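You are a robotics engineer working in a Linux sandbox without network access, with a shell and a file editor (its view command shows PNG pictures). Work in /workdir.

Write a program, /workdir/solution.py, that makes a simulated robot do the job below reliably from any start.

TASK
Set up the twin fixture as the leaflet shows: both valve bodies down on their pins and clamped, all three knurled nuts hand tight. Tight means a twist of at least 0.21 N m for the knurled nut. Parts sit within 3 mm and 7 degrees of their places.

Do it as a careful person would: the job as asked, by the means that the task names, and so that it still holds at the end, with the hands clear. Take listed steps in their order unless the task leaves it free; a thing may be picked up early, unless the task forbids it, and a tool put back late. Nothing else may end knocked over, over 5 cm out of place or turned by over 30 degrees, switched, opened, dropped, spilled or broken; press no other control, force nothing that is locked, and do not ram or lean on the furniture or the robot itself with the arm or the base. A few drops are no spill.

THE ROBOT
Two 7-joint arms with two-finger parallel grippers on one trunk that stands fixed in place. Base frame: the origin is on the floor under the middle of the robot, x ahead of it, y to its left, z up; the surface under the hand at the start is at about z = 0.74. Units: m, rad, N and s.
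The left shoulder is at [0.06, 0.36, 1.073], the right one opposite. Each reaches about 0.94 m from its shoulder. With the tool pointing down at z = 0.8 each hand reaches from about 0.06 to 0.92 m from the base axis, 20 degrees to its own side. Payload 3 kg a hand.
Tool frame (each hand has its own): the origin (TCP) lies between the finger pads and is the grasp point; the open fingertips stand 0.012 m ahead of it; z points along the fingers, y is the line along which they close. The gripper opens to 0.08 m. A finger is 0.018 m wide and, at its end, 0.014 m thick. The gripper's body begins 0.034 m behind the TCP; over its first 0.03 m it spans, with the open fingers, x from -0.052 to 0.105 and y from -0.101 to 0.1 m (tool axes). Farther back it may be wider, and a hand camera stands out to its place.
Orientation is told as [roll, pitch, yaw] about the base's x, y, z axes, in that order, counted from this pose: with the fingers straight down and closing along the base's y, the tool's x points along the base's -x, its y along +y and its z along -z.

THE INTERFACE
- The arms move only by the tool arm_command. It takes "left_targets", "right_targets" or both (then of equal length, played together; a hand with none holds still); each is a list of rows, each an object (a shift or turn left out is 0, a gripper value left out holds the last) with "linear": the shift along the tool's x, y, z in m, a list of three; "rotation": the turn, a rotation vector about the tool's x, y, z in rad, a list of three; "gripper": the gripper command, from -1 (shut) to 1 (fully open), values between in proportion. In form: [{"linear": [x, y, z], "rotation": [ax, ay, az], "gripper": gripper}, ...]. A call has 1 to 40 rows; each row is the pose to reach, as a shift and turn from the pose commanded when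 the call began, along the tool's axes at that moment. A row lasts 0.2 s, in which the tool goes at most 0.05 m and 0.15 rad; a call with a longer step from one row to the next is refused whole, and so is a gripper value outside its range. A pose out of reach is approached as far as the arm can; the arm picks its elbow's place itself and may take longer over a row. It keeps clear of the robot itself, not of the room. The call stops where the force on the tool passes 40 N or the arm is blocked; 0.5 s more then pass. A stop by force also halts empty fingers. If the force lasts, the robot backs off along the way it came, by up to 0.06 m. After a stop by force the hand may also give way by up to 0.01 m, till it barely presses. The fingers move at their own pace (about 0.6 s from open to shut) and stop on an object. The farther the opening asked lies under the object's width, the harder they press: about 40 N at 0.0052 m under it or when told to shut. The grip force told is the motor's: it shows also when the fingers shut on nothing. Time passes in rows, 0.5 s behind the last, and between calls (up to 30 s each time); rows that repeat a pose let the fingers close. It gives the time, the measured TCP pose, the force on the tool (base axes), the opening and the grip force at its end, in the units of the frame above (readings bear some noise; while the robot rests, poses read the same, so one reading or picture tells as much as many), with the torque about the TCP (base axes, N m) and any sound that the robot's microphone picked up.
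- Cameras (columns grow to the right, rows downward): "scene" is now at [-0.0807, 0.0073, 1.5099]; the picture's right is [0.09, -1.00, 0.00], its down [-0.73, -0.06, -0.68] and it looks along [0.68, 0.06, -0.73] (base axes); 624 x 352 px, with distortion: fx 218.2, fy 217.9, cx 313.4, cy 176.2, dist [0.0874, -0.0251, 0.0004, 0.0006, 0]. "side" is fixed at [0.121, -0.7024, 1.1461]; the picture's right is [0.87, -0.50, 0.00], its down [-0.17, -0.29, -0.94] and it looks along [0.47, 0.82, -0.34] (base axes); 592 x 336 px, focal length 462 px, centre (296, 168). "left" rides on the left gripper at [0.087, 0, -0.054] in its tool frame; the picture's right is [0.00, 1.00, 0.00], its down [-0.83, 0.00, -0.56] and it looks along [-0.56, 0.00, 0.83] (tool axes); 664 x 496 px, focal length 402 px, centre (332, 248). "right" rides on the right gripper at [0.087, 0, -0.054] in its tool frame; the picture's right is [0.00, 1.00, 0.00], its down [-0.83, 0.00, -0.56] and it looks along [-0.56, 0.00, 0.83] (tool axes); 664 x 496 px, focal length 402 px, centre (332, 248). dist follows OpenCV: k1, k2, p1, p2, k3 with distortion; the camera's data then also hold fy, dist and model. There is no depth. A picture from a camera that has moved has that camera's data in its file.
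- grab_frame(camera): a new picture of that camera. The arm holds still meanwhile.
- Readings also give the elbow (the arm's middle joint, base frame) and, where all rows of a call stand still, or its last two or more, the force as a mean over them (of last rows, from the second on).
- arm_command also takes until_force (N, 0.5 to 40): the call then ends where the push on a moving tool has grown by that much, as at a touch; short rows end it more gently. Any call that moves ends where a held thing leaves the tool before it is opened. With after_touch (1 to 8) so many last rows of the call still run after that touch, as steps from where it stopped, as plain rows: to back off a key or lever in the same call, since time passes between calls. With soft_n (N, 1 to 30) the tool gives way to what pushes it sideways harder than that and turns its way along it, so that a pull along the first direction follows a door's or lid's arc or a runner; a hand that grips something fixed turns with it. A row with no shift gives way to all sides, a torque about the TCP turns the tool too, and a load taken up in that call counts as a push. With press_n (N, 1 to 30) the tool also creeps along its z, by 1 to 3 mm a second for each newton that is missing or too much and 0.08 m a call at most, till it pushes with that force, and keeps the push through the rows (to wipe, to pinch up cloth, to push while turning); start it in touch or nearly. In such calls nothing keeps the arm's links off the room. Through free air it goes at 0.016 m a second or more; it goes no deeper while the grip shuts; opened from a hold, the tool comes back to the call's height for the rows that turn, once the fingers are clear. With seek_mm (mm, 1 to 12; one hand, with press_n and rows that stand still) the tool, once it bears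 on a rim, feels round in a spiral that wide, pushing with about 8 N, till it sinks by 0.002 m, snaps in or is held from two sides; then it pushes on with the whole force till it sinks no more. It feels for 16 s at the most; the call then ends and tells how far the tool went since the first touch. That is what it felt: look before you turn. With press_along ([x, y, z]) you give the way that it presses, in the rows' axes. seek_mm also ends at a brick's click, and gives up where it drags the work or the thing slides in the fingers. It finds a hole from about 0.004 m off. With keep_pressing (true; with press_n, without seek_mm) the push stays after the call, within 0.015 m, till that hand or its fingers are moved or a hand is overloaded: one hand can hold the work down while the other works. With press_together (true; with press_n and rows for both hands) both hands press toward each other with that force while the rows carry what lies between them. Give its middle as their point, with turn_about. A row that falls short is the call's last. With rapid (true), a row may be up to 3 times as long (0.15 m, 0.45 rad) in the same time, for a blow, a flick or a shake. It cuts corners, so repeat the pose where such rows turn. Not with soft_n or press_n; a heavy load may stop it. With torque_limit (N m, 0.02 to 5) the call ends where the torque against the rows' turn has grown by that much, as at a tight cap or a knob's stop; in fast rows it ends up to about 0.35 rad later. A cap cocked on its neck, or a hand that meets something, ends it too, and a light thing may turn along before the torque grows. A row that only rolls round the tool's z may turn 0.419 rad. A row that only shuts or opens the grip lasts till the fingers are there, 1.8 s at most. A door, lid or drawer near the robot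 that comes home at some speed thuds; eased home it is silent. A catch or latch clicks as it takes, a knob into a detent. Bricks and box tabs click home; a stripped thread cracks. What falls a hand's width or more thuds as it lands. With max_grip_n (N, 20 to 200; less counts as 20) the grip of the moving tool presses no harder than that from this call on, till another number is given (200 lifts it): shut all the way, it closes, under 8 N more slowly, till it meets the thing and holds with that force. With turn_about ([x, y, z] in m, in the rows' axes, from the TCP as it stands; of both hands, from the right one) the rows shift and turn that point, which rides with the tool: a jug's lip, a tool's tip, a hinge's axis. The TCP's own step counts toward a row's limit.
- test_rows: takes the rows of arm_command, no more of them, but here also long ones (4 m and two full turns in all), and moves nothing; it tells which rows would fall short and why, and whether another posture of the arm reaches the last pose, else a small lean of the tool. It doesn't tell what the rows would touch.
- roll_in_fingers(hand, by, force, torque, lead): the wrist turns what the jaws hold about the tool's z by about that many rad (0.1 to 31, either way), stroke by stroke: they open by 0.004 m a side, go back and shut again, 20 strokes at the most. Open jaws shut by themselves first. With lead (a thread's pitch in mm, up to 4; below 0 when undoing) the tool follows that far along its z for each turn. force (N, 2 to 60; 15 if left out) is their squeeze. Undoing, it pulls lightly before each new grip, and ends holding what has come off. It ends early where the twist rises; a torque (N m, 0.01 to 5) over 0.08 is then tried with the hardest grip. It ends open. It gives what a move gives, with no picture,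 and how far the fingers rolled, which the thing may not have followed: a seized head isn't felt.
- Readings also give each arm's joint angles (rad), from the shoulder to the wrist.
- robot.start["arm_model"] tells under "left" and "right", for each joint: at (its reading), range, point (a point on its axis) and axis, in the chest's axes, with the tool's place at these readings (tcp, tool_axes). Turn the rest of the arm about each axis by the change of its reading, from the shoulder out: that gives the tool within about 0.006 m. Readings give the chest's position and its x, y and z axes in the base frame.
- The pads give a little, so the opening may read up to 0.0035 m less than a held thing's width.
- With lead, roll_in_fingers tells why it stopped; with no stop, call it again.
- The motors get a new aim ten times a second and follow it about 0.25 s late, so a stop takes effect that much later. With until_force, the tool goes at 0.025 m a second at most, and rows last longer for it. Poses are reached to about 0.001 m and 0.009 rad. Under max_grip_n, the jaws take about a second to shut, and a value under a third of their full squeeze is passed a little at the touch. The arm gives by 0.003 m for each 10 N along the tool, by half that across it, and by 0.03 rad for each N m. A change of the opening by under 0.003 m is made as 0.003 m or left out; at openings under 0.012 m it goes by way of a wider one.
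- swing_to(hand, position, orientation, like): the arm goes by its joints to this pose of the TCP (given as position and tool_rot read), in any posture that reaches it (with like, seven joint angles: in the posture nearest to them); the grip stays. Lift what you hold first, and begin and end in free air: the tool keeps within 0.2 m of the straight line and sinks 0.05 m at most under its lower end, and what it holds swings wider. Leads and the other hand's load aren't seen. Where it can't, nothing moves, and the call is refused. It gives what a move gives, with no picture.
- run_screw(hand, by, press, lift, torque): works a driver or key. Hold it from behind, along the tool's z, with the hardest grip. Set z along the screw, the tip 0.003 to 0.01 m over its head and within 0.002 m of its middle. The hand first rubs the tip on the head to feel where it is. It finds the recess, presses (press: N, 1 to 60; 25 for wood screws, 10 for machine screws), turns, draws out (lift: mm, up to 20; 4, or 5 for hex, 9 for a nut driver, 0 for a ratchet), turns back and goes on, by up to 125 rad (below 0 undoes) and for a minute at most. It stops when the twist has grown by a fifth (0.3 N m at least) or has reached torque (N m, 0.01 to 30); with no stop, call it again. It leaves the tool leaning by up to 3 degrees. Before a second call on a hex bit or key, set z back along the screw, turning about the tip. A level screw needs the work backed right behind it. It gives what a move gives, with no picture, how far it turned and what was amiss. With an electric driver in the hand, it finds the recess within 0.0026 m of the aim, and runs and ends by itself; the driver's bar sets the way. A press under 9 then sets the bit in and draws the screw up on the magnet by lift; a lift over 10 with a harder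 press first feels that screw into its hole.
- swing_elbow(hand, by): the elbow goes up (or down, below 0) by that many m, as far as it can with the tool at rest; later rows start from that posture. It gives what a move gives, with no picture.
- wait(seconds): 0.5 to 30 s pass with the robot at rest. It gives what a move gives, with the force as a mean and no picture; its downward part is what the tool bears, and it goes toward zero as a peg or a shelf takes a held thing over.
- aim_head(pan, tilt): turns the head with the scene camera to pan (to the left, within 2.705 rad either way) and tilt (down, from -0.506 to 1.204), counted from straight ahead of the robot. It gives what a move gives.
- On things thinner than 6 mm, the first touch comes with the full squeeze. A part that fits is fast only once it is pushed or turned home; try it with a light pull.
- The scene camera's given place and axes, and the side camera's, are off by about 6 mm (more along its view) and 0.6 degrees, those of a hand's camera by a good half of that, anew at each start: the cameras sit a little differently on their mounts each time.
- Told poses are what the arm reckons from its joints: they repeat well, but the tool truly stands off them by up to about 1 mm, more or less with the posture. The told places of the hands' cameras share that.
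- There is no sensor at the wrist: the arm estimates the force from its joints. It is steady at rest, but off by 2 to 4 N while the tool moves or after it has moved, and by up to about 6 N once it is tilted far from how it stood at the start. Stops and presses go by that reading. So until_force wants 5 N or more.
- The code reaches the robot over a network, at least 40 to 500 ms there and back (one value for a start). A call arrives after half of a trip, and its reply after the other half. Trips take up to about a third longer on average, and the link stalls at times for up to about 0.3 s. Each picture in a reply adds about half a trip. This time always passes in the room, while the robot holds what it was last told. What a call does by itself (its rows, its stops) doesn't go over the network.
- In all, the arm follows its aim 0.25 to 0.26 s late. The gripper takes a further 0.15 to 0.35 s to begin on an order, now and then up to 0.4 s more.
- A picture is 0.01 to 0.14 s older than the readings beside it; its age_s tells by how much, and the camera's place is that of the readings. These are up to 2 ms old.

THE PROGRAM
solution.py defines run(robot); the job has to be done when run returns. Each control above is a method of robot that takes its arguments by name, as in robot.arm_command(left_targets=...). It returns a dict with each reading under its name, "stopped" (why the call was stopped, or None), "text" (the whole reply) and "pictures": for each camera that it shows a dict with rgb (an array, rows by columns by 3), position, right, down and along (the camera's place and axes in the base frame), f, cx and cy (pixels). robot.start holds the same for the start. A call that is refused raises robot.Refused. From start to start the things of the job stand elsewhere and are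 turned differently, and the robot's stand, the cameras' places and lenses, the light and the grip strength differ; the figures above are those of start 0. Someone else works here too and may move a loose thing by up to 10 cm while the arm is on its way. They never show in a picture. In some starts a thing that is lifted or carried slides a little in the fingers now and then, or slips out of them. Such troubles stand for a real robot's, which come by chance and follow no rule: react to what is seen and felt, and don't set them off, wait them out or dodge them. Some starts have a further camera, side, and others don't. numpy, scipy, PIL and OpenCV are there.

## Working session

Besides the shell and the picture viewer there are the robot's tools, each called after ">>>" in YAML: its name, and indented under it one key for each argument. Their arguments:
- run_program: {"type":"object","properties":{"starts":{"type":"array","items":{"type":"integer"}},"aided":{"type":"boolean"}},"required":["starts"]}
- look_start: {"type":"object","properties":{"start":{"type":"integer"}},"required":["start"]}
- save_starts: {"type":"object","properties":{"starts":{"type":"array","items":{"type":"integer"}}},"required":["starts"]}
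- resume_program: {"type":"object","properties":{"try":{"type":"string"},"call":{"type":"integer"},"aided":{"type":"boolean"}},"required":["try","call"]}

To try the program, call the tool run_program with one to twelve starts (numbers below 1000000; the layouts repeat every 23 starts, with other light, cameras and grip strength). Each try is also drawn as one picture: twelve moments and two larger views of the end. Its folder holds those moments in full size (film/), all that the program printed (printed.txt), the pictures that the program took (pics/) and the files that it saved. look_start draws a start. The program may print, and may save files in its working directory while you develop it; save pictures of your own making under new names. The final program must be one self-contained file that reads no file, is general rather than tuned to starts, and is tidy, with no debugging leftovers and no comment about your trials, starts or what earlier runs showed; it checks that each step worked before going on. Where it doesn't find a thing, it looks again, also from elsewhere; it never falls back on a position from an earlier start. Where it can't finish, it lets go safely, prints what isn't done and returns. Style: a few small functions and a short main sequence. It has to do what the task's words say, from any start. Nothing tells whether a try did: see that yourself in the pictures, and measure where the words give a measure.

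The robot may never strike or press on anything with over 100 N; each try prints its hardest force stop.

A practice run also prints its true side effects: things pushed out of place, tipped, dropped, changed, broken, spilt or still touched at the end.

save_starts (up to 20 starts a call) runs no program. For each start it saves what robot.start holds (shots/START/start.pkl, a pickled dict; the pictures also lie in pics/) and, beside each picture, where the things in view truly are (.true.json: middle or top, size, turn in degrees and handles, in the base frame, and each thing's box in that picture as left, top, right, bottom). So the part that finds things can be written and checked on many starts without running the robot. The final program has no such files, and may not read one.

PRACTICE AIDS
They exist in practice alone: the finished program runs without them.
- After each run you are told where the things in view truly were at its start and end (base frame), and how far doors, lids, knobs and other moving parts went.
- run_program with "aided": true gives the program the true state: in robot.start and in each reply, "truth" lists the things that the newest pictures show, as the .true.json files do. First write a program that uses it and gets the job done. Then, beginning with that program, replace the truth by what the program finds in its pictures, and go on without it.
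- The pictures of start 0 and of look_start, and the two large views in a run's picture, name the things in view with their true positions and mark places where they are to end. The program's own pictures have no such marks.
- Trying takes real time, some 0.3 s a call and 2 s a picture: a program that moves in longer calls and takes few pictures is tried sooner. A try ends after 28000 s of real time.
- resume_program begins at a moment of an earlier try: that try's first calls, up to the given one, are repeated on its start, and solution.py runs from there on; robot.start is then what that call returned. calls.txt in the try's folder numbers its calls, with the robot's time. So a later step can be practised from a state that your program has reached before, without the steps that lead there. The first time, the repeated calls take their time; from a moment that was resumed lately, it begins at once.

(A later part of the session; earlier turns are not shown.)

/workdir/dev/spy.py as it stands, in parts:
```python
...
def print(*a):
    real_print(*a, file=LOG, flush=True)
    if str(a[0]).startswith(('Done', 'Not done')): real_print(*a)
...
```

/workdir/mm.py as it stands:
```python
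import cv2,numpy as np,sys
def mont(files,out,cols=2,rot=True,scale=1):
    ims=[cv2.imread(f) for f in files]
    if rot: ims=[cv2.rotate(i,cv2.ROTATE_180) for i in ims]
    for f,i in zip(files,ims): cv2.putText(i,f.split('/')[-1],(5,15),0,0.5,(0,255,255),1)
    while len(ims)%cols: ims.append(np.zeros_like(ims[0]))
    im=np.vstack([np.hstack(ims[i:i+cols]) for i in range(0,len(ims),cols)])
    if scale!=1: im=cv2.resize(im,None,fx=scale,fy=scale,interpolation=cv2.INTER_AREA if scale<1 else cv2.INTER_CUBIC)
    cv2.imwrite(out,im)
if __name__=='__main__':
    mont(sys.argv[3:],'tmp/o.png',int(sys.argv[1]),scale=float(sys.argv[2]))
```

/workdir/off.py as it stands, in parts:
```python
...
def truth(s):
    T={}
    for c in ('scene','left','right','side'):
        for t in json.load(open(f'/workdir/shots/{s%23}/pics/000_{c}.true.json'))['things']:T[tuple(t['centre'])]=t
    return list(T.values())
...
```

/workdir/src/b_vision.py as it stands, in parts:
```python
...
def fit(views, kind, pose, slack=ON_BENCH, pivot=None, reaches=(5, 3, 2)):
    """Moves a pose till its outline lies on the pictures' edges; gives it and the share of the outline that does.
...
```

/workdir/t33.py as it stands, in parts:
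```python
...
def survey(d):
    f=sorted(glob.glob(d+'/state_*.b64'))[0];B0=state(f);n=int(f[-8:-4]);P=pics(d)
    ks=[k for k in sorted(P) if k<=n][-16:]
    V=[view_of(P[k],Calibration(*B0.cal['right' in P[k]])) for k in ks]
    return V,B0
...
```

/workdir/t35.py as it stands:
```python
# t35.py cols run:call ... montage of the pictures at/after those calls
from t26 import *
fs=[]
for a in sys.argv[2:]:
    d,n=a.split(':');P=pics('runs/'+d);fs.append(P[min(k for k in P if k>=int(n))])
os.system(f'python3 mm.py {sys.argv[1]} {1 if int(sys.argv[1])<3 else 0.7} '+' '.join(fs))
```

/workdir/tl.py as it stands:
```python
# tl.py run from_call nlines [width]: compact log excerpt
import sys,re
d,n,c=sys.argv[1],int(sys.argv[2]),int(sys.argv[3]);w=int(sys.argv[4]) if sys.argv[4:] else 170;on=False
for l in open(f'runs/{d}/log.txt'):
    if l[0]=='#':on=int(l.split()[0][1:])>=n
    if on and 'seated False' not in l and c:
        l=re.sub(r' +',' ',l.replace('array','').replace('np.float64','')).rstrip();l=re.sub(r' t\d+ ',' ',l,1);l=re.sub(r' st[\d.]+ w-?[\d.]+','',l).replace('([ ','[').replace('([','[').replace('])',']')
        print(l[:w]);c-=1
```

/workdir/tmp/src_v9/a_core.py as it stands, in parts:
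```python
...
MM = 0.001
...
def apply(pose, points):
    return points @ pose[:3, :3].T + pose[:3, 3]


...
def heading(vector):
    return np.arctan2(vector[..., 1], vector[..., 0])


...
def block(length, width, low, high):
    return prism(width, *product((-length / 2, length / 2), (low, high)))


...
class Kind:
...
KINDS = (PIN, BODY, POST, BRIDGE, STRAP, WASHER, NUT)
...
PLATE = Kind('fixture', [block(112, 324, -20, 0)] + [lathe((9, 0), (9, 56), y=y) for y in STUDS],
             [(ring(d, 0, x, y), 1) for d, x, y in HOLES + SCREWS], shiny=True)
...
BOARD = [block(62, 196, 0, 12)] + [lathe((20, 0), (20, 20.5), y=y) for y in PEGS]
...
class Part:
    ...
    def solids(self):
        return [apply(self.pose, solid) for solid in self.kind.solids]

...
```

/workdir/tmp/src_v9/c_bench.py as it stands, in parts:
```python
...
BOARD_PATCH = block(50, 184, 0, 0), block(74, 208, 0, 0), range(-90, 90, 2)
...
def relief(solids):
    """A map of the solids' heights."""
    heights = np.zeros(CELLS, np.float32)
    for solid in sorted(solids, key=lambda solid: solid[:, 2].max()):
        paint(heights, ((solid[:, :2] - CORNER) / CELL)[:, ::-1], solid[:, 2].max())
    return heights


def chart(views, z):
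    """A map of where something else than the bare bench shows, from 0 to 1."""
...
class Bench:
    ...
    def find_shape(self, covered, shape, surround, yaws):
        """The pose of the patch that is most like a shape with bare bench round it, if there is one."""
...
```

View /workdir/tmp/o.png

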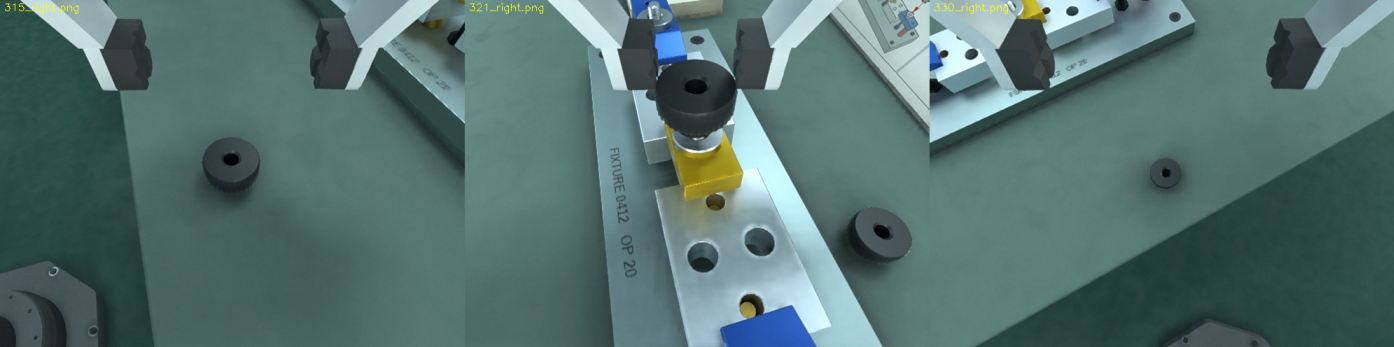

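```bash
cd /workdir && python3 tl.py 023_start128 74 24 170 2>/dev/null; python3 tl.py 019_start105 74 8 170 2>/dev/null; python3 t35.py 3 023_start128:76 023_start128:82 023_start128:90 023_start128:104 023_start128:111 023_start128:121
```

```text
#74 locating pin ROUGH STOPOVER left c50.8 w32 (0.664,0.203,0.013) y-50 p-0 -> (0.472,0.237,0.013) y-50 p-0
#76 located [ 0.2 -0.5 0. ] 1.1deg sc 0.81 loose 14
#78 feel True [-0.5 0.8 17. ] F [1.0, 1.2, 2.5]
locating pin: the grip missed
#87 stray [[71.7, 205.8, -11.1], 0.82, 90)]
#87 search -> False [([661.7, 204.8, 749.2], 0.82, 0)] TRUE []
#88 locating pin ROUGH STOPOVER left c54.7 w30 (0.661,0.206,0.015) y-60 p-17 -> (0.470,0.240,0.015) y-60 p-17
#90 located [0.2 0.5 0. ] 0.2deg sc 0.58 loose 14
#92 feel True [ 0.2 0.1 10.2] F [2.3, -0.1, 0.4]
#95 feel True [-0.8 0.1 12.4] F [1.8, 0.3, 0.0]
#98 feel True [ 0.7 -1.2 12.5] F [2.6, -1.8, 2.6]
locating pin: it would not go down
#100 feel True [ -0.7 0.1 195. ] F [2.3, 0.3, 2.5]
#108 stray [[70.8, 206.6, -11.1], 0.9, 90)]
#108 search -> False [([660.9, 205.6, 749.2], 0.9, 0)] TRUE []
#109 locating pin ROUGH STOPOVER left c59.3 w29 (0.660,0.199,0.015) y-100 p17 -> (0.709,0.472,0.015) y-100 p17
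#111 located [0.1 0. 0. ] 0.1deg sc 0.89 loose 14
#116 feel True [-0.3 0.9 0.2] F [0.1, 0.2, 2.2]
#119 locating pin STOPOVER left c17.0 w18 (0.717,0.483,0.017) y-149 p-25 -> (0.565,-0.156,0.045) y-135 p65
locating pin: it is not where it was seen
#129 stray [([119.7, 479.7, -11.1], 0.84, 90)]
#129 search -> False [([709.7, 478.7, 749.2], 0.84, 0)] TRUE []
#130 locating pin STOPOVER left c16.1 w18 (0.714,0.486,0.017) y-122 p-30 -> (0.565,-0.156,0.046) y-135 p60
#132 located [0.4 0.1 0. ] 0.2deg sc 0.68 loose 14
#74 locating pin ROUGH STOPOVER left c50.9 w33 (0.664,0.203,0.013) y-50 p-0 -> (0.432,0.277,0.013) y-50 p-0
#76 located [-0.2 -0.2 0. ] 0.9deg sc 0.69 loose 14
#78 feel True [-0. 0.4 16.8] F [-3.0, -0.6, 2.3]
locating pin: the grip missed
#87 stray [[71.2, 206.2, -11.1], 0.84, 90)]
#87 search -> False [([661.3, 205.1, 749.1], 0.84, 0)] TRUE []
#88 locating pin ROUGH STOPOVER left c55.1 w19 (0.658,0.200,0.014) y-120 p-9 -> (0.427,0.274,0.014) y-120 p-9
#90 located [-0.2 -0.4 0. ] 0.6deg sc 0.65 loose 14
```

View /workdir/tmp/o.png

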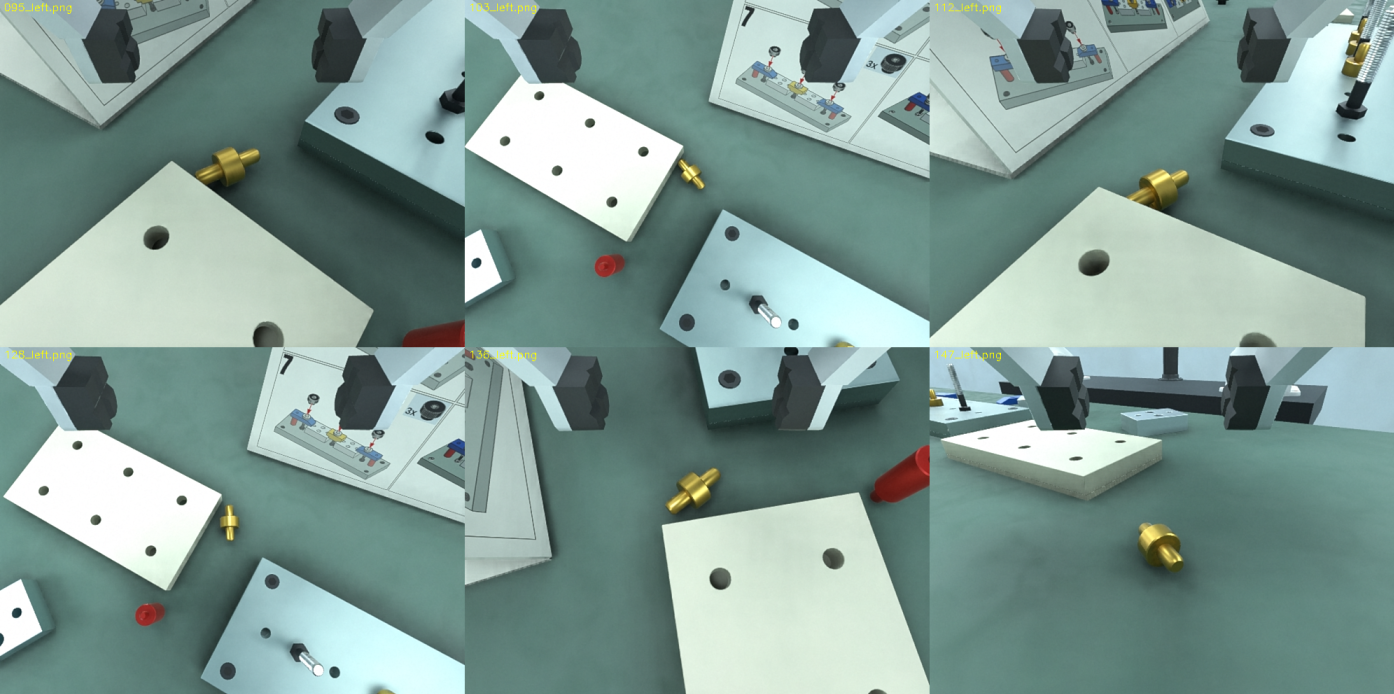

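```bash
cd /workdir && python3 - <<'EOF'
from off import *
import collections
for s in range(23):
    T=truth(s);print(s,[(t['name'][:9],t['size'],t['centre'][:2],t['yaw']) for t in T if t['name'] in('pin stand',)], sorted({t['name'] for t in T}-{k.name for k in KINDS}-{'thick washer','pin stand','leaflet','peg board'}))
EOF
```

```text
0 [] []
1 [] []
2 [] []
3 [] []
4 [] []
5 [] []
6 [] []
7 [] []
8 [] []
9 [] []
10 [] []
11 [] []
12 [] []
13 [] []
14 [] []
15 [] []
16 [] []
17 [] []
18 [] []
19 [] []
20 [] []
21 [] []
22 [] []
```

```bash
cd /workdir && for f in runs/01[78]_*/truths.txt; do echo $f $(grep -o "{'name': 'pin stand'[^}]*}" $f | head -1); done | cut -c1-190; grep -o "{'name': 'peg board'[^}]*}" -h runs/017_start3/truths.txt | head -1
```

```text
runs/017_start0/truths.txt
runs/017_start11/truths.txt {'name': 'pin stand', 'centre': [0.687, 0.44, 0.749], 'size': [0.18, 0.1, 0.018], 'yaw': -61.0, 'tilt': 0, 'foot_top_z': [0.74, 0.758]}
runs/017_start12/truths.txt
runs/017_start14/truths.txt {'name': 'pin stand', 'centre': [0.68, 0.465, 0.749], 'size': [0.18, 0.1, 0.018], 'yaw': -90.0, 'tilt': 0, 'foot_top_z': [0.74, 0.758]}
runs/017_start16/truths.txt
runs/017_start18/truths.txt {'name': 'pin stand', 'centre': [0.708, 0.289, 0.749], 'size': [0.18, 0.1, 0.018], 'yaw': -99.0, 'tilt': 0, 'foot_top_z': [0.74, 0.758]}
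runs/017_start20/truths.txt {'name': 'pin stand', 'centre': [0.68, 0.315, 0.749], 'size': [0.18, 0.1, 0.018], 'yaw': -90.0, 'tilt': 0, 'foot_top_z': [0.74, 0.758]}
runs/017_start21/truths.txt
runs/017_start22/truths.txt
runs/017_start3/truths.txt
runs/017_start5/truths.txt
runs/017_start8/truths.txt {'name': 'pin stand', 'centre': [0.63, 0.365, 0.749], 'size': [0.18, 0.1, 0.018], 'yaw': -90.0, 'tilt': 0, 'foot_top_z': [0.74, 0.758]}
runs/018_start0/truths.txt
runs/018_start11/truths.txt {'name': 'pin stand', 'centre': [0.687, 0.44, 0.749], 'size': [0.18, 0.1, 0.018], 'yaw': -61.0, 'tilt': 0, 'foot_top_z': [0.74, 0.758]}
runs/018_start12/truths.txt
runs/018_start14/truths.txt {'name': 'pin stand', 'centre': [0.68, 0.465, 0.749], 'size': [0.18, 0.1, 0.018], 'yaw': -90.0, 'tilt': 0, 'foot_top_z': [0.74, 0.758]}
runs/018_start16/truths.txt
runs/018_start18/truths.txt {'name': 'pin stand', 'centre': [0.708, 0.289, 0.749], 'size': [0.18, 0.1, 0.018], 'yaw': -99.0, 'tilt': 0, 'foot_top_z': [0.74, 0.758]}
runs/018_start20/truths.txt {'name': 'pin stand', 'centre': [0.68, 0.315, 0.749], 'size': [0.18, 0.1, 0.018], 'yaw': -90.0, 'tilt': 0, 'foot_top_z': [0.74, 0.758]}
runs/018_start21/truths.txt
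runs/018_start22/truths.txt
runs/018_start3/truths.txt
runs/018_start5/truths.txt
runs/018_start8/truths.txt {'name': 'pin stand', 'centre': [0.63, 0.365, 0.749], 'size': [0.18, 0.1, 0.018], 'yaw': -90.0, 'tilt': 0, 'foot_top_z': [0.74, 0.758]}
```

```bash
cd /workdir && cat > t69.py <<'EOF'
from t33 import *
STAND=Kind('pin stand',[block(100,180,0,18)],[(block(100,180,18,18),1)],shiny=True)
STAND2=Kind('pin stand',[block(100,180,0,18)])
def one(d):
    V,B=survey(d);plate=relief(Part(PLATE,B.fixture).solids[:1]);ch=chart(V,B.z+9*MM)*(plate==0)
    boards=B.find_shape(ch,*BOARD_PATCH);known=relief(B.leaflet+[apply(p,s) for p in boards for s in BOARD])
    r=B.find_shape(ch*(known==0),block(88,168,0,0),block(112,192,0,0),range(-90,90,2))
    if not r:return d+' none',None
    f=lambda p:f'{p[0,3]*1e3:.0f} {p[1,3]*1e3:.0f} {np.degrees(heading(p[:3,0])):.0f}'
    p,s=fit(V,STAND,r[0],reaches=(8,4,2))
    return f'{d[5:8]}_{d[14:]}: {f(r[0])} > {f(p)} {s:.1f}',p
if __name__=='__main__':
    D=sorted(glob.glob('runs/02[23]_*')+[x for x in glob.glob('runs/019_*') if '110' not in x]+glob.glob('runs/018_*'),key=lambda d:int(d.split('start')[1])%23)
    R=Pool(2).map(one,D)
    for k in range(23):print(k,' | '.join(r[0] for d,r in zip(D,R) if int(d.split('start')[1])%23==k))
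EOF
time python3 t69.py
```

```text
0 022_115: 674 422 0 > 680 415 -0 0.9 | 018_0: 674 404 0 > 681 408 0 0.5
1 022_116: 724 302 0 > 729 302 -0 0.5
2 022_117: 622 274 0 > 629 265 -0 0.9
3 022_118: 624 504 0 > 630 504 -0 0.6 | 018_3: 622 524 0 > 629 514 0 0.7
4 022_119: 674 372 0 > 681 365 -0 0.8
5 022_120: 674 370 0 > 680 364 0 0.9 | 018_5: 674 354 0 > 680 353 -0 0.6
6 022_121: 618 298 2 > 625 301 2 0.6
7 023_122: 672 474 0 > 678 466 0 0.9
8 023_123: 624 372 0 > 630 365 -0 0.8 | 019_100: 622 354 0 > 630 355 0 0.6 | 018_8: 624 354 0 > 630 356 -0 0.6
9 023_124: 724 354 0 > 730 354 0 0.6 | 019_101: 724 370 0 > 730 364 0 0.9
10 023_125: 574 322 0 > 581 314 -0 0.8 | 019_102: 574 304 0 > 581 304 -0 0.5
11 023_126: 686 426 30 > 690 435 29 0.6 | 019_103: 684 426 30 > 687 439 29 0.8 | 018_11: 684 426 30 > 689 435 29 0.6
12 023_127: 572 354 0 > 581 354 -0 0.5 | 019_104: 572 372 0 > 580 365 0 0.9 | 018_12: 574 370 0 > 580 364 -0 1.0
13 023_128: 622 320 0 > 630 313 -0 0.9 | 019_105: 624 320 0 > 630 314 -0 0.9
14 023_129: 674 474 0 > 679 465 0 0.9 | 019_106: 672 472 0 > 679 465 0 0.9 | 018_14: 674 454 0 > 680 454 -0 0.6
15 022_107: 622 356 0 > 630 355 0 0.5 | 023_130: 624 354 0 > 630 354 0 0.6 | 019_107: 624 356 0 > 631 356 0 0.4
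16 023_131: 792 274 0 > 780 265 0 0.6 | 019_108: 776 270 0 > 780 264 0 0.9 | 018_16: 772 272 0 > 780 263 -0 0.8
17 023_132: 772 252 0 > 781 251 -0 0.5 | 019_109: 774 272 0 > 780 264 -0 0.9
18 022_110: 702 298 -10 > 708 289 -9 0.9 | 018_18: 700 298 -10 > 707 290 -9 1.0
19 023_134: 740 422 0 > 730 415 -0 0.8 | 019_111: 724 404 0 > 730 408 -0 0.6
20 022_112: 672 322 0 > 679 315 0 0.8 | 018_20: 674 322 0 > 681 315 -0 0.8
21 022_113: 774 252 0 > 780 250 0 0.6 | 018_21: 774 254 0 > 781 256 -0 0.5
22 022_114: 624 322 0 > 630 315 -0 0.9 | 018_22: 622 322 0 > 629 314 0 0.9
real	3m11.188s
user	6m7.650s
sys	0m4.311s
```

```bash
cd /workdir && ls && wc -l src/*.py && cat build.sh && ls runs | tail -5
```

```text
__pycache__
ba0.py
ba1.py
brief.py
brief2.py
build.sh
dev
lib0.py
meas.py
mm.py
mont.py
off.py
pics
runs
shots
slips.py
solution.py
src
start0
survey_collect.py
t1.py
t10.py
t11.py
t12.py
t13.py
t14.py
t15.py
t16.py
t17.py
t18.py
t19.py
t2.py
t20.py
t21.py
t22.py
t23.py
t24.py
t25.py
t26.py
t27.py
t28.py
t29.py
t3.py
t30.py
t31.py
t32.py
t33.py
t34.py
t35.py
t36.py
t37.py
t38.py
t39.py
t4.py
t40.py
t41.py
t42.py
t43.py
t44.py
t45.py
t46.py
t47.py
t48.py
t49.py
t5.py
t50.py
t51.py
t52.py
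t53.py
t54.py
t55.py
t56.py
t57.py
t58.py
t59.py
t6.py
t60.py
t61.py
t62.py
t63.py
t64.py
t65.py
t66.py
t67.py
t68.py
t69.py
t7.py
t8.py
t9.py
tab.py
tl.py
tmp
  233 src/a_core.py
  332 src/b_vision.py
  156 src/c_bench.py
  191 src/d_arm.py
  165 src/e_plan.py
  304 src/f_job.py
 1381 total
#!/bin/bash
# usage: build.sh dev/x.py  (dev build) | build.sh (final)
cd /workdir
if [ -z "$1" ]; then cat src/[a-f]_*.py > solution.py; else cat src/[a-f]_*.py dev/spy.py "$@" > solution.py; fi
python3 -m py_compile solution.py && wc -l solution.py
023_start129
023_start130
023_start131
023_start132
023_start134
```

```bash
cd /workdir && cat src/a_core.py src/b_vision.py
```

```text
"""Sets up the twin fixture in the leaflet's order: pins, valve bodies, heel posts, clamps, washers, nuts.

Parts are found by fitting their outlines in the hand cameras, which are first calibrated on the fixture's
holes. Poses are 4 x 4 matrices in the base frame; a part's own origin is the middle of its foot.
"""
from collections import namedtuple
from dataclasses import dataclass
from functools import cache, cached_property
from itertools import combinations, cycle, permutations, product

import cv2
import numpy as np
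from scipy.ndimage import map_coordinates
from scipy.optimize import least_squares
from scipy.spatial.transform import Rotation

MM = 0.001
QUARTER = np.pi / 2
inv, norm = np.linalg.inv, np.linalg.norm


class Failed(Exception):
    """A step did not work out."""


# ---------------------------------------------------------------- poses

def shift(x=0.0, y=0.0, z=0.0):
    pose = np.eye(4)
    pose[:3, 3] = x, y, z
    return pose


def turn(x=0.0, y=0.0, z=0.0):
    pose = np.eye(4)
    pose[:3, :3] = cv2.Rodrigues(np.array([x, y, z], float))[0]
    return pose


def twist(six):
    return shift(*six[:3]) @ turn(*six[3:6])


def apply(pose, points):
    return points @ pose[:3, :3].T + pose[:3, 3]


def rotvec(pose):
    return Rotation.from_matrix(pose[:3, :3]).as_rotvec()


def about(point, motion):
    return shift(*point) @ motion @ shift(*-np.asarray(point))


def raised(pose, height):
    return shift(z=height) @ pose


def heading(vector):
    return np.arctan2(vector[..., 1], vector[..., 0])


def apart(pose, other):
    """How far two poses are apart; a turn counts by what it does about 0.1 m from its axis."""
    return norm((pose - other) * [0.07, 0.07, 0.07, 1], axis=(-2, -1))


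def wrap(angle):
    return (angle + np.pi) % (2 * np.pi) - np.pi


def spins(count):
    return np.array([turn(z=2 * np.pi * i / count) for i in range(count)])


SAME, DOWN = np.eye(4), turn(y=np.pi)


def tool_pose(point, yaw, pitch=0.0):
    """The tool at a point; a positive pitch raises its camera."""
    return shift(*point) @ turn(z=yaw) @ turn(y=pitch) @ DOWN


# ---------------------------------------------------------------- the things (sizes in mm)

def ring(diameter, z, x=0, y=0):
    angles = np.linspace(0, 2 * np.pi, 32, endpoint=False)
    return MM * np.c_[x + diameter / 2 * np.cos(angles), y + diameter / 2 * np.sin(angles), np.full(32, z)]


def lathe(*profile, y=0):
    return np.vstack([ring(*step, y=y) for step in profile])


def prism(width, *profile):
    return MM * np.array([[x, y, z] for x, z in profile for y in (-width / 2, width / 2)])


def block(length, width, low, high):
    return prism(width, *product((-length / 2, length / 2), (low, high)))


def lattice(*axes):
    return MM * np.array(list(product(*axes)))


def bores(low, high, *holes):
    return [(ring(d, z, x, y), way) for d, x, y in holes for z, way in ((high, 1), (low, -1))]


FLIPPED, ON_END, ON_SIDE = turn(x=np.pi), turn(y=-QUARTER), turn(x=QUARTER)


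@dataclass(eq=False)
class Kind:
    name: str
    solids: list                # convex pieces
    marks: list = ()            # flat outlines, each with the way it faces (+1 up, -1 down)
    grips: list = ()            # best first: the axis to close along, the width, the spot's x and z, its depth in the jaws
    entry: float = 0            # how far above its seat it first meets the fixture
    colour: str = ''
    hue: float = 0              # how far its edges show in hue rather than in brightness
    shiny: bool = False         # its sides mirror the bench, so only its marks show
    tumbles: tuple = ()         # the other ways it can lie than upright
    symmetry: int = 0           # like turns about its axis; 0 if round
    reversible: bool = False    # both ends are alike

    def __post_init__(self):
        self.points = np.vstack(self.solids)
        self.cloud = lattice(*np.linspace(self.points.min(0), self.points.max(0), 6).T / MM)
        self.height = self.points[:, 2].max()
        self.middle = np.array([0, 0, self.height / 2])
        self.ways_up = [SAME] + [about(self.middle, FLIPPED) for rest in self.tumbles if rest is FLIPPED]


X, Y, Z = turn(z=QUARTER), SAME, turn(x=QUARTER)
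PIN = Kind('locating pin',
           [lathe((5.6, 0), (7.9, 2.3), (7.9, 12)), lathe((17, 12), (17.9, 12.5), (17.9, 21.5), (17, 22)),
            lathe((7.9, 22), (7.9, 31.7), (5.6, 34))],
           grips=[(Y, 7.9, 0, 30, 7), (Y, 7.9, 0, 32, 7), (Y, 17.9, 0, 21, 8.5), (Y, 7.9, 0, 32, 9), (Z, 34, 4, 17, 6)],
           entry=12, colour='yellow', hue=0.75, tumbles=(ON_END,), reversible=True)
POST = Kind('heel post',
            [lathe((6.4, 0), (7.8, 1), (7.8, 12)), lathe((15.7, 12), (15.7, 41.8)), lathe((6, 42), (6, 47), (4, 49))],
            grips=[(Y, 15.7, 0, 32, 7), (Y, 15.7, 0, 32, 10), (Y, 15.7, 0, 31, 11.5), (Y, 15.7, 0, 20, 7), (Z, 49, 4, 24.5, 6)],
            entry=12, colour='red', tumbles=(ON_END,))
BODY = Kind('valve body', [block(70, 50, 0, 20)],
            [(block(69.8, 49.8, 19.9, 19.9), 1)] + bores(0, 20, (8.6, -22, 0), (8.6, 22, 0), (12, 0, -12), (12, 0, 12)),
            grips=[(Y, 50, 0, 11, 7), (X, 70, 0, 11, 7), (Y, 50, 15, 11, 7)], entry=12, shiny=True, symmetry=2)
STRAP = Kind('strap clamp', [prism(25.6, (-35, 0), (-35, 12), (19, 12), (35, 5.2), (35, 0))],
             bores(0, 12, (9.4, 7, 0), (7, -23, 0)),
             grips=[(Y, 25.6, 0, 7, 7), (Y, 25.6, 0, 8, 10), (Y, 25.6, -24, 8, 8), (Y, 25.6, 20, 8, 8),
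                    (X, 70, 0, 4, 9.5), (X, 70, 0, 4, 13), (Z, 12, -8, 6, 5)],
             entry=26, colour='blue', hue=0.5, tumbles=(FLIPPED, ON_SIDE, inv(ON_SIDE)), symmetry=1)
BRIDGE = Kind('bridge clamp', [block(47.7, 25.7, 5.2, 17), block(28.5, 25.7, 0, 5.2)],
              [(block(28.5, 25.7, 0, 0), -1)] + bores(0, 17, (9.4, 0, 0)),
              grips=[(Y, 25.7, 0, 11, 7.5), (Y, 25.7, 0, 11, 11), (Y, 25.7, 14, 11, 8), (X, 47.7, 0, 11, 7.5), (Z, 17, 0, 8.5, 5)],
              entry=31, colour='yellow', hue=0.5, tumbles=(FLIPPED, ON_SIDE, ON_END), symmetry=2)
WASHER = Kind('washer', [lathe((22.8, 0.4), (22.8, 4.6))], bores(0.6, 4.4, (9, 0, 0)),
              grips=[(Y, 22.8, 0, 2.5, 8), (Y, 22.8, 0, 2.5, 10.3), (Y, 22.8, 4, 2.5, 10.3)], entry=9, reversible=True)
NUT = Kind('knurled nut', [lathe((18, 0), (18, 8)), lathe((29.6, 8.5), (29.6, 18.5))],
           [(ring(28.4, 19), 1), (ring(17.6, 0.2), -1)] + bores(1, 17.8, (7.8, 0, 0)),
           grips=[(Y, 29.6, 0, 13.5, 4.5), (Y, 29.6, 0, 13.5, 8), (Y, 29.6, 0, 13.5, 11), (Z, 18.5, 0, 9.2, 7), (Y, 29.6, 0, 10.5, 11)],
           entry=2, colour='dark', tumbles=(FLIPPED, ON_END))
KINDS = (PIN, BODY, POST, BRIDGE, STRAP, WASHER, NUT)

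# The fixture's origin is the middle of its top; its y runs along the studs.
HOLES = [(8.3, 0, y) for y in (-134, -72, -28, 28, 72, 134)]
SCREWS = [(12.8, x, y) for x in (-40, 40) for y in (-148, 148)]
STUDS = (-104, 0, 104)
PLATE = Kind('fixture', [block(112, 324, -20, 0)] + [lathe((9, 0), (9, 56), y=y) for y in STUDS],
             [(ring(d, 0, x, y), 1) for d, x, y in HOLES + SCREWS], shiny=True)

# The edges where the open fingers' black pads meet their white backs, in the tool's frame.
TIPS = Kind('fingertips', [block(18, 108, -6, 12)],
            [(edge * [1, side, 1], -1) for edge in (lattice([9.2], [49.2], (-4, 8)), lattice((-5, 7), [48], [-6])) for side in (-1, 1)],
            shiny=True)

# The leaflet's steps: each part with its seat on the fixture (y, z and turn).
STEPS = ([(PIN, y, -12, 0) for y in (-72, -28, 28, 72)] + [(BODY, y, 10, QUARTER) for y in (-50.6, 50.6)]
         + [(POST, y, -12, 0) for y in (-134, 134)]
         + [(BRIDGE, 0, 25, QUARTER), (STRAP, -111, 30, QUARTER), (STRAP, 111, 30, -QUARTER)]
         + [(WASHER, y, 42, 0) for y in STUDS] + [(NUT, y, 47, 0) for y in STUDS])

# A washer is let go on its stud and a nut is set on the stud's tip, so far above their seats.
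LET_GO = {WASHER: 5 * MM, NUT: 7.8 * MM}

# The leaflet leans back from the front edge of its foot; the washers wait on a board's pegs.
LEAFLET = [apply(shift(x * MM), block(10, 432, 0, min(8 + 1.75 * x, 265))) for x in range(2, 200, 10)]
PEGS = (-60, 0, 60)
BOARD = [block(62, 196, 0, 12)] + [lathe((20, 0), (20, 20.5), y=y) for y in PEGS]


@dataclass(eq=False)
class Part:
    kind: Kind
    pose: np.ndarray
    score: float = 1.0

    @property
    def middle(self):
        return apply(self.pose, self.kind.middle)

    @property
    def solids(self):
        return [apply(self.pose, solid) for solid in self.kind.solids]

    @property
    def foot(self):
        return np.r_[self.middle[:2], apply(self.pose, self.kind.points)[:, 2].min()]

    def distance(self, other):
        return norm(self.middle - other.middle)

    def encloses(self, point):
        local = apply(inv(self.pose), point)
        return ((self.kind.points.min(0) < local) & (local < self.kind.points.max(0))).all()

    def lean(self, other):
        """The angle between the two poses, as far as it shows."""
        axes = (self.pose[:3, :3] * other.pose[:3, :3]).sum(0)
        upward = abs(axes[2]) if self.kind.reversible else axes[2]
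        forward = (1, axes[0], abs(axes[0]))[self.kind.symmetry]
        return np.arccos(np.clip(min(upward, forward), -1, 1))

    def matches(self, other, distance=4 * MM, angle=0.3):
        return self.kind is other.kind and self.distance(other) < distance and self.lean(other) < angle


def resting(kind, attitude, point):
    """The pose of a part that lies on a level top with its middle over the point."""
    pose = attitude @ shift(*-kind.middle)
    return shift(point[0], point[1], point[2] - apply(pose, kind.points)[:, 2].min()) @ pose


# ---------------------------------------------------------------- pictures

CAMERA = np.array([[0, -0.8268, -0.5625, 0.0867], [1, 0, 0, 0], [0, -0.5625, 0.8268, -0.0538], [0, 0, 0, 1]])
ON_BENCH, ANYHOW = (0.02, 0.02, 0, 0, 0, 0.3), (0.01, 0.01, 0.01, 0.3, 0.3, 0.3)      # how far a guess may be off


def disc(size):
    return cv2.getStructuringElement(cv2.MORPH_ELLIPSE, (size, size))


def hull(pixels):
    return cv2.convexHull(pixels.astype(np.float32))


def paint(image, pixels, value=1):
    cv2.fillConvexPoly(image, np.round(hull(pixels) * 16).astype(np.int32), value, shift=4)


def pad_boxes(width):
    """The two fingertips at an opening, in the tool's frame."""
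    return [apply(shift(y=side * (width / 2 + 7 * MM)), block(18, 14, -6, 12)) for side in (-1, 1)]


@dataclass
class Calibration:
    mount: np.ndarray           # how the camera sits off its usual place on the hand
    base: np.ndarray            # how the arm's reckoning is off the other arm's
    bench_colour: np.ndarray = None


def camera_pose(picture):
    axes = np.array([picture['right'], picture['down'], picture['along']]).T
    return shift(*picture['position']) @ turn(*Rotation.from_matrix(axes).as_rotvec())


class View:
    """A picture of a hand's camera, taken from this pose of the tool with the fingers this wide apart."""

    def __init__(self, picture, told, width, calibration):
        self.told, self.width = told, width
        self.rgb = cv2.GaussianBlur(np.asarray(picture['rgb'], np.float32), (0, 0), 0.7)
        self.f, self.centre = picture['f'], np.array([picture['cx'], picture['cy']]) - 0.5
        self.size = np.array(self.rgb.shape[1::-1])
        self.correct(calibration)

    def correct(self, calibration):
        self.tool = calibration.base @ self.told
        self.camera = self.tool @ CAMERA @ calibration.mount
        self.to_camera, self.eye, self.calibration = inv(self.camera), self.camera[:3, 3], calibration

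    def project(self, points):
        local = apply(self.to_camera, np.atleast_2d(points))
        return self.centre + self.f * local[:, :2] / np.maximum(local[:, 2:], 0.01)

    def on_level(self, pixels, z):
        """Where the rays through these pixels meet the height z."""
        pixels = np.atleast_2d(pixels)
        rays = np.c_[(pixels - self.centre) / self.f, np.ones(len(pixels))] @ self.camera[:3, :3].T
        return self.eye + rays * (z - self.eye[2]) / np.minimum(rays[:, 2:], -0.01)

    def shows(self, pixels, margin=3):
        return ((pixels > margin) & (pixels < self.size - 1 - margin)).all(axis=1)

    def cover(self, solids):
        """The mask of the pixels that these convex solids take up."""
        mask = np.zeros(self.rgb.shape[:2], np.uint8)
        for solid in solids:
            paint(mask, self.project(solid))
        return mask

    @cached_property
    def free(self):
        """The mask of the pixels that the fingers leave free."""
        pads = pad_boxes(self.width)
        roots = [np.vstack([pad[::2], pad + [0, np.sign(pad[0, 1]) * 14 * MM, -30 * MM]]) for pad in pads]
        return 1 - cv2.dilate(self.cover([apply(self.tool, solid) for solid in pads + roots]), disc(13))

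    def sees(self, points):
        pixels = self.project(points)
        return self.shows(pixels, 0).all() and self.free[tuple(pixels.astype(int).T[::-1])].all()

    @cached_property
    def masks(self):
        """The pixels sorted by their colour against the bench's own green."""
        image = cv2.GaussianBlur(self.rgb, (0, 0), 0.8) / self.calibration.bench_colour + 0.02
        red, light, blue = image[..., 0] / image[..., 1], image[..., 1], image[..., 2] / image[..., 1]
        masks = {'red': (red > 2.0) & (blue > 0.7), 'yellow': (blue < 0.84) & (red > 1.08), 'blue': blue > 1.38}
        plain = ~(masks['red'] | masks['yellow'] | masks['blue'])
        masks['dark'] = plain & ((blue > 1.055) & (light < 1.3) | (light < 0.36))
        masks['bench'] = plain & (red < 1.12) & (abs(blue - 1) < 0.08) & (light > 0.3)
        return {name: cv2.morphologyEx(mask.astype(np.uint8), cv2.MORPH_CLOSE, disc(3)) & self.free for name, mask in masks.items()}


def outline(view, kind, pose):
    """Points along the edges that a part shows, with the edges' normals in the picture."""
    eye = apply(inv(pose), view.eye)
    solids = [] if kind.shiny else kind.solids
    shapes = [apply(pose, s) for s in solids + [m for m, way in kind.marks if way * (eye[2] - m[0, 2]) > 0.015]]
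    flat = [view.project(shape) for shape in shapes]
    points, normals = [np.empty((0, 3))], [np.empty((0, 2))]
    for index, (shape, pixels) in enumerate(zip(shapes, flat)):
        loop = cv2.convexHull(pixels.astype(np.float32), returnPoints=False).ravel()
        loop = np.r_[loop, loop[0]]
        steps = np.diff(pixels[loop], axis=0)
        lengths = np.r_[0, np.cumsum(norm(steps, axis=1))]
        at = np.linspace(0, lengths[-1], int(np.clip(lengths[-1] / 2, 12, 150)), endpoint=False)
        along = steps[np.searchsorted(lengths, at, 'right').clip(1, len(steps)) - 1]
        spots = np.c_[tuple(np.interp(at, lengths, shape[loop, axis]) for axis in range(3))]
        others = [hull(flat[i]) for i in range(len(solids)) if i != index and index < len(solids)]
        free = [all(cv2.pointPolygonTest(h, tuple(p), True) < -0.7 for h in others) for p in view.project(spots)]
        points.append(spots[free])
        normals.append((along[:, ::-1] * [1, -1] / (norm(along, axis=1, keepdims=True) + 1e-9))[free])
    return np.vstack(points), np.vstack(normals)


def hidden(view, points, boxes):
    """Which points lie behind any of the boxes, which are square to the tool."""
    to_tool = inv(view.tool)
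    eye, rays = apply(to_tool, view.eye), (points - view.eye) @ to_tool[:3, :3].T + 1e-12
    behind = np.zeros(len(points), bool)
    for box in boxes:
        near, far = np.sort([(box.min(0) - 0.4 * MM - eye) / rays, (box.max(0) + 0.4 * MM - eye) / rays], axis=0)
        behind |= (near.max(1) < far.min(1)) & (near.max(1) < 1)
    return behind


def edges(view, kind, pose, reach):
    """For each outline point in sight: the point, its normal, the nearest strong edge, and whether there is one."""
    points, normals = outline(view, kind, pose)
    pixels = view.project(points)
    seen = view.shows(pixels) & ((kind is TIPS) | ~hidden(view, points, pad_boxes(view.width)))
    points, normals, pixels = points[seen], normals[seen], pixels[seen]
    offsets = np.arange(-reach - 0.5, reach + 0.6, 0.25)
    probes = pixels[:, None] + offsets[:, None] * normals[:, None]
    colours = np.stack([map_coordinates(view.rgb[..., c], probes.T[::-1], order=1, mode='nearest').T for c in range(3)], -1)
    light = colours.sum(2, keepdims=True) + 30
    shades = np.dstack([(1 - kind.hue) * colours / np.sqrt(light.mean(1, keepdims=True)), 27 * kind.hue * colours / light])
    slope = norm(shades[:, 4:] - shades[:, :-4], axis=2)
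    offsets = offsets[2:-2]
    best = (slope * np.exp(-0.5 * (offsets / reach) ** 2)).argmax(1)
    peak = slope[np.arange(len(best)), best]
    weights = np.maximum(slope - 0.7 * peak[:, None], 0) * (abs(offsets - offsets[best, None]) <= 1.5)
    found = (weights * offsets).sum(1) / (weights.sum(1) + 1e-9)
    return points, normals, pixels + found[:, None] * normals, (peak > 0.3) & (abs(found) < reach - 0.3)


def fit(views, kind, pose, slack=ON_BENCH, pivot=None, reaches=(5, 3, 2)):
    """Moves a pose till its outline lies on the pictures' edges; gives it and the share of the outline that does.

    slack is how far it may be off along and about the axes of a pivot, which is at its middle unless given.
    """
    frame = shift(*apply(pose, kind.middle)) if pivot is None else pivot
    slack, moved = np.array(slack, float), np.zeros(6)
    posed = lambda six: frame @ twist(six) @ inv(frame) @ pose
    for reach in reaches:
        found = [(view, *edges(view, kind, posed(moved), reach)) for view in views]
        to_part, sharp = inv(posed(moved)), np.concatenate([entry[4] for entry in found])
        if sharp.sum() < 12:
            return pose, 0.0

        def misses(six):
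            motion = posed(six) @ to_part
            return np.concatenate([((v.project(apply(motion, p)) - q) * n).sum(1) for v, p, n, q, _ in found])[sharp]

        miss = misses(moved)
        slopes = np.array([(misses(moved + 1e-5 * unit) - miss) / 1e-5 * s for unit, s in zip(np.eye(6), slack)]).T
        step, so_far = np.zeros(6), moved / np.maximum(slack, 1e-12)
        for scale in np.geomspace(reach / 2, 0.5, 6):
            weighted = slopes.T * 0.2 / (1 + ((miss + slopes @ step) / scale) ** 2)
            step = -np.linalg.solve(weighted @ slopes + np.eye(6), weighted @ miss + so_far)
        moved = moved + step * slack
    return posed(moved), float((abs(misses(moved)) < 0.8).sum() / len(sharp))


def spots(view, contrasts=(0.66,)):
    """The middles of the small, round, dark spots in a picture: holes and screw heads."""
    grey, found = view.rgb.mean(2) + 1, []
    against = grey / cv2.morphologyEx(grey, cv2.MORPH_CLOSE, disc(31))
    for contrast in contrasts:
        for contour in cv2.findContours((against < contrast).astype(np.uint8), cv2.RETR_LIST, cv2.CHAIN_APPROX_NONE)[0]:
            if len(contour) >= 8:
                middle, (short, long), _ = cv2.fitEllipse(contour)
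                oval = cv2.contourArea(contour) > 0.68 * short * long and 2.5 < short and long < min(45, 3 * short)
                if oval and all(norm(np.subtract(middle, other)) > 1.5 for other in found):
                    found.append(middle)
    return np.reshape(found, (-1, 2))


def rings(view):
    """The middles of the patches in a picture that look most like a washer from above."""
    grey, (y, x) = cv2.GaussianBlur(view.rgb.mean(2), (0, 0), 0.8), np.mgrid[-32:33, -32:33]
    slope, likeness = cv2.Sobel(grey, -1, 1, 0) + 1j * cv2.Sobel(grey, -1, 0, 1), 0
    edge = slope ** 2 / (abs(slope) ** 2 + 100)
    for size in range(16, 28, 2):
        kernel = sum(np.exp(2j * np.arctan2(y, x) - ((np.hypot(x, y) - radius) / 1.5) ** 2) / radius for radius in (size, 0.4 * size))
        likeness = np.maximum(likeness, cv2.filter2D(edge.real, -1, kernel.real) + cv2.filter2D(edge.imag, -1, kernel.imag))
    peaks = np.argwhere(likeness == cv2.dilate(likeness, disc(11)))
    return peaks[np.argsort(-likeness[tuple(peaks.T)])[:10], ::-1]


def find_plate(view, z):
    """The fixture's pose at about this height that explains most dark spots in a picture, and about how many."""
    pattern, marks, best = MM * np.array([(x, y, 0) for _, x, y in HOLES + SCREWS]), spots(view), (None, 0)
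    for holes in (view.on_level(marks, z + off * MM) for off in range(-12, 13, 4)):
        for (a, b), (c, d) in product(combinations(holes[np.argsort(holes[:, 1])], 2), combinations(pattern[:len(HOLES)], 2)):
            if abs(norm(b - a) - (d - c)[1]) < 2 * MM:
                pose = shift(*(a + b) / 2) @ turn(z=heading(b - a) - QUARTER) @ shift(*-(c + d) / 2)
                misses = norm(apply(pose, pattern)[:, None] - holes, axis=2).min(1)
                best = max(best, (pose, np.exp(-(misses / (4 * MM)) ** 2).sum()), key=lambda entry: entry[1])
    return best


def landmarks(view, kind, pose, slack, reaches):
    """If a thing shows near this pose: the view, and points on the thing's edges with their normals and pixels."""
    pose, score = fit([view], kind, pose, np.repeat(slack, 3), reaches=reaches)
    points, normals, pixels, sharp = edges(view, kind, pose, 2)
    return [(view, apply(inv(pose), points[sharp]), normals[sharp], pixels[sharp])] if score > 0.45 else []


def solve_mount(views, plate):
    """The camera mount and the fixture's pose that agree best with these pictures of its holes and of the fingertips."""
    def fixture(x):
        return plate @ twist([*x[6:9], 0, 0, x[9]])

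    def misses(x):
        for view in views:
            view.correct(Calibration(twist(x[:6]), SAME))
        seen = [(fixture(x), *entry) for entry in holes] + [(entry[0].tool, *entry) for entry in tips]
        return np.concatenate([((view.project(apply(pose, p)) - q) * n).sum(1) for pose, view, p, n, q in seen] + [x[:6] * 100])

    x = np.zeros(10)
    for anchors in ([], views[::3], views[::3]):
        tips = sum((landmarks(view, TIPS, view.tool, (3 * MM, 0), (14, 7, 3, 2)) for view in anchors), [])
        found = [(view, *find_plate(view, plate[2, 3])) for view in views]
        holes = sum((landmarks(view, PLATE, pose, (5 * MM, 0.02), (5, 3, 2)) for view, pose, count in found
                     if count > 4 and apart(pose, plate) < 0.04), [])
        if len(holes) < 3:
            raise Failed('the fixture shows in too few pictures to calibrate on')
        x = least_squares(misses, x, loss='soft_l1', f_scale=0.5, x_scale=MM).x
        error = np.median(abs(misses(x)))
    if error > 0.8:
        raise Failed('the camera could not be calibrated')
    return twist(x[:6]), fixture(x)


def bench_colour(views, fixture):
    points = apply(fixture, lattice(range(-220, 120, 20), range(-500, 500, 20), [-20]))
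    points = points[abs(apply(inv(fixture), points)[:, :2] / [0.09, 0.2]).max(1) > 1]
    return np.median([view.rgb[tuple(view.project(point)[0, ::-1].astype(int))]
                      for view in views for point in points if view.sees(point)], axis=0)


# ---------------------------------------------------------------- finding parts

def blob_guesses(view, kind, contour, z, bears):
    """For each way a part can lie, the pose whose shape is most like a blob of its colour."""
    x, y, width, height = cv2.boundingRect(contour)
    corner = np.array([x - width // 2, y - height // 2])
    blob = cv2.fillPoly(np.zeros((2 * height, 2 * width), np.uint8), [contour - corner], 1)
    middle = np.argwhere(blob).mean(0)[::-1] + corner

    def likeness(pose):
        shape = np.zeros_like(blob)
        for solid in kind.solids:
            paint(shape, view.project(apply(pose, solid)) - corner)
        return (shape & blob).sum() / (shape | blob).sum()

    for rest in (SAME, *kind.tumbles):
        level = apply(resting(kind, rest, (0, 0, z)), kind.middle)[2]
        point = np.r_[view.on_level(middle, level)[0, :2], z]
        if bears(point) and likeness(resting(kind, rest, point)) > 0.15:
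            turns = 1 if kind.symmetry == 0 and abs(rest[2, 2]) > 0.9 else 24
            pose = max((resting(kind, spin @ rest, point) for spin in spins(turns)), key=likeness)
            if likeness(pose) > 0.5:
                yield pose
                if turns > 1 and not kind.reversible:
                    yield about(point, turn(z=np.pi)) @ pose


def guesses(view, kind, marks, ground, z, bears):
    """Rough poses on a top at height z, from coloured blobs and from holes."""
    if kind.colour:
        for contour in cv2.findContours(view.masks[kind.colour] & ground, cv2.RETR_EXTERNAL, cv2.CHAIN_APPROX_SIMPLE)[0]:
            if 60 < cv2.contourArea(contour) < 40000:
                yield from blob_guesses(view, kind, contour, z, bears)
    holes = view.on_level(marks, z + kind.height - MM) * [1, 1, 0] + [0, 0, z]
    holes = holes[bears(holes)]
    if kind in (WASHER, NUT):
        yield from (shift(*hole) for hole in holes)
    if kind is STRAP:
        pairs = [(a, b) for a, b in permutations(holes, 2) if abs(norm(b - a) - 30 * MM) < 2 * MM]
        yield from (shift(*b) @ turn(z=heading(b - a)) @ shift(-7 * MM) for a, b in pairs)
    if kind is BODY:
        for (a, b), (spacing, yaw) in product(combinations(holes, 2), ((44 * MM, 0), (24 * MM, QUARTER))):
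            if abs(norm(b - a) - spacing) < 2 * MM and (norm(holes - (a + b) / 2, axis=1) < 24 * MM).sum() >= 3:
                yield shift(*(a + b) / 2) @ turn(z=heading(b - a) + yaw)


def colour_match(view, part):
    """How well a part's shape agrees with the patch of its colour, from 0 to 1."""
    if not part.kind.colour:
        return 1.0
    shape = view.cover(part.solids) & view.free
    patch = view.masks[part.kind.colour] & cv2.dilate(shape, np.ones((2 * int(np.sqrt(shape.sum()) / 6) + 1,) * 2))
    return min(1.0, (shape & patch).sum() / max((shape | patch).sum(), 1) / (0.6 if part.kind is NUT else 0.85))


def sighting(view, kind, pose):
    """Fits a guess to a picture and scores it; a part is upright unless it clearly isn't."""
    if not view.sees(apply(pose, kind.middle)) or colour_match(view, Part(kind, pose)) < 0.3:
        return Part(kind, pose, 0.0)
    part = Part(kind, *fit([view], kind, pose, reaches=(5, 3, 2) if kind.colour else (2.5, 2)))
    part.score *= colour_match(view, part) * (1.0 if pose[2, 2] > 0.9 else 0.9)
    return part


def vote(views, seen):
    """The parts that the pictures agree on, best first; each explains away other sightings of its pixels."""
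    def support(part):
        scores = [max((other.score for other in found if part.matches(other)), default=0) for found in seen]
        return sum(scores) / sum(score > 0 or view.sees(apply(part.pose, part.kind.points)) for view, score in zip(views, scores))

    parts = []
    while any(seen):
        best = max((part for found in seen for part in found), key=lambda part: support(part) + 0.01 * part.score)
        parts.append(Part(best.kind, best.pose, support(best)))
        shapes = [hull(view.project(np.vstack(best.solids))) for view in views]
        seen = [[part for part in found if cv2.pointPolygonTest(shape, tuple(view.project(part.middle)[0]), True) < -3]
                for view, shape, found in zip(views, shapes, seen)]
    return [part for part in parts if part.score > 0.25]
```

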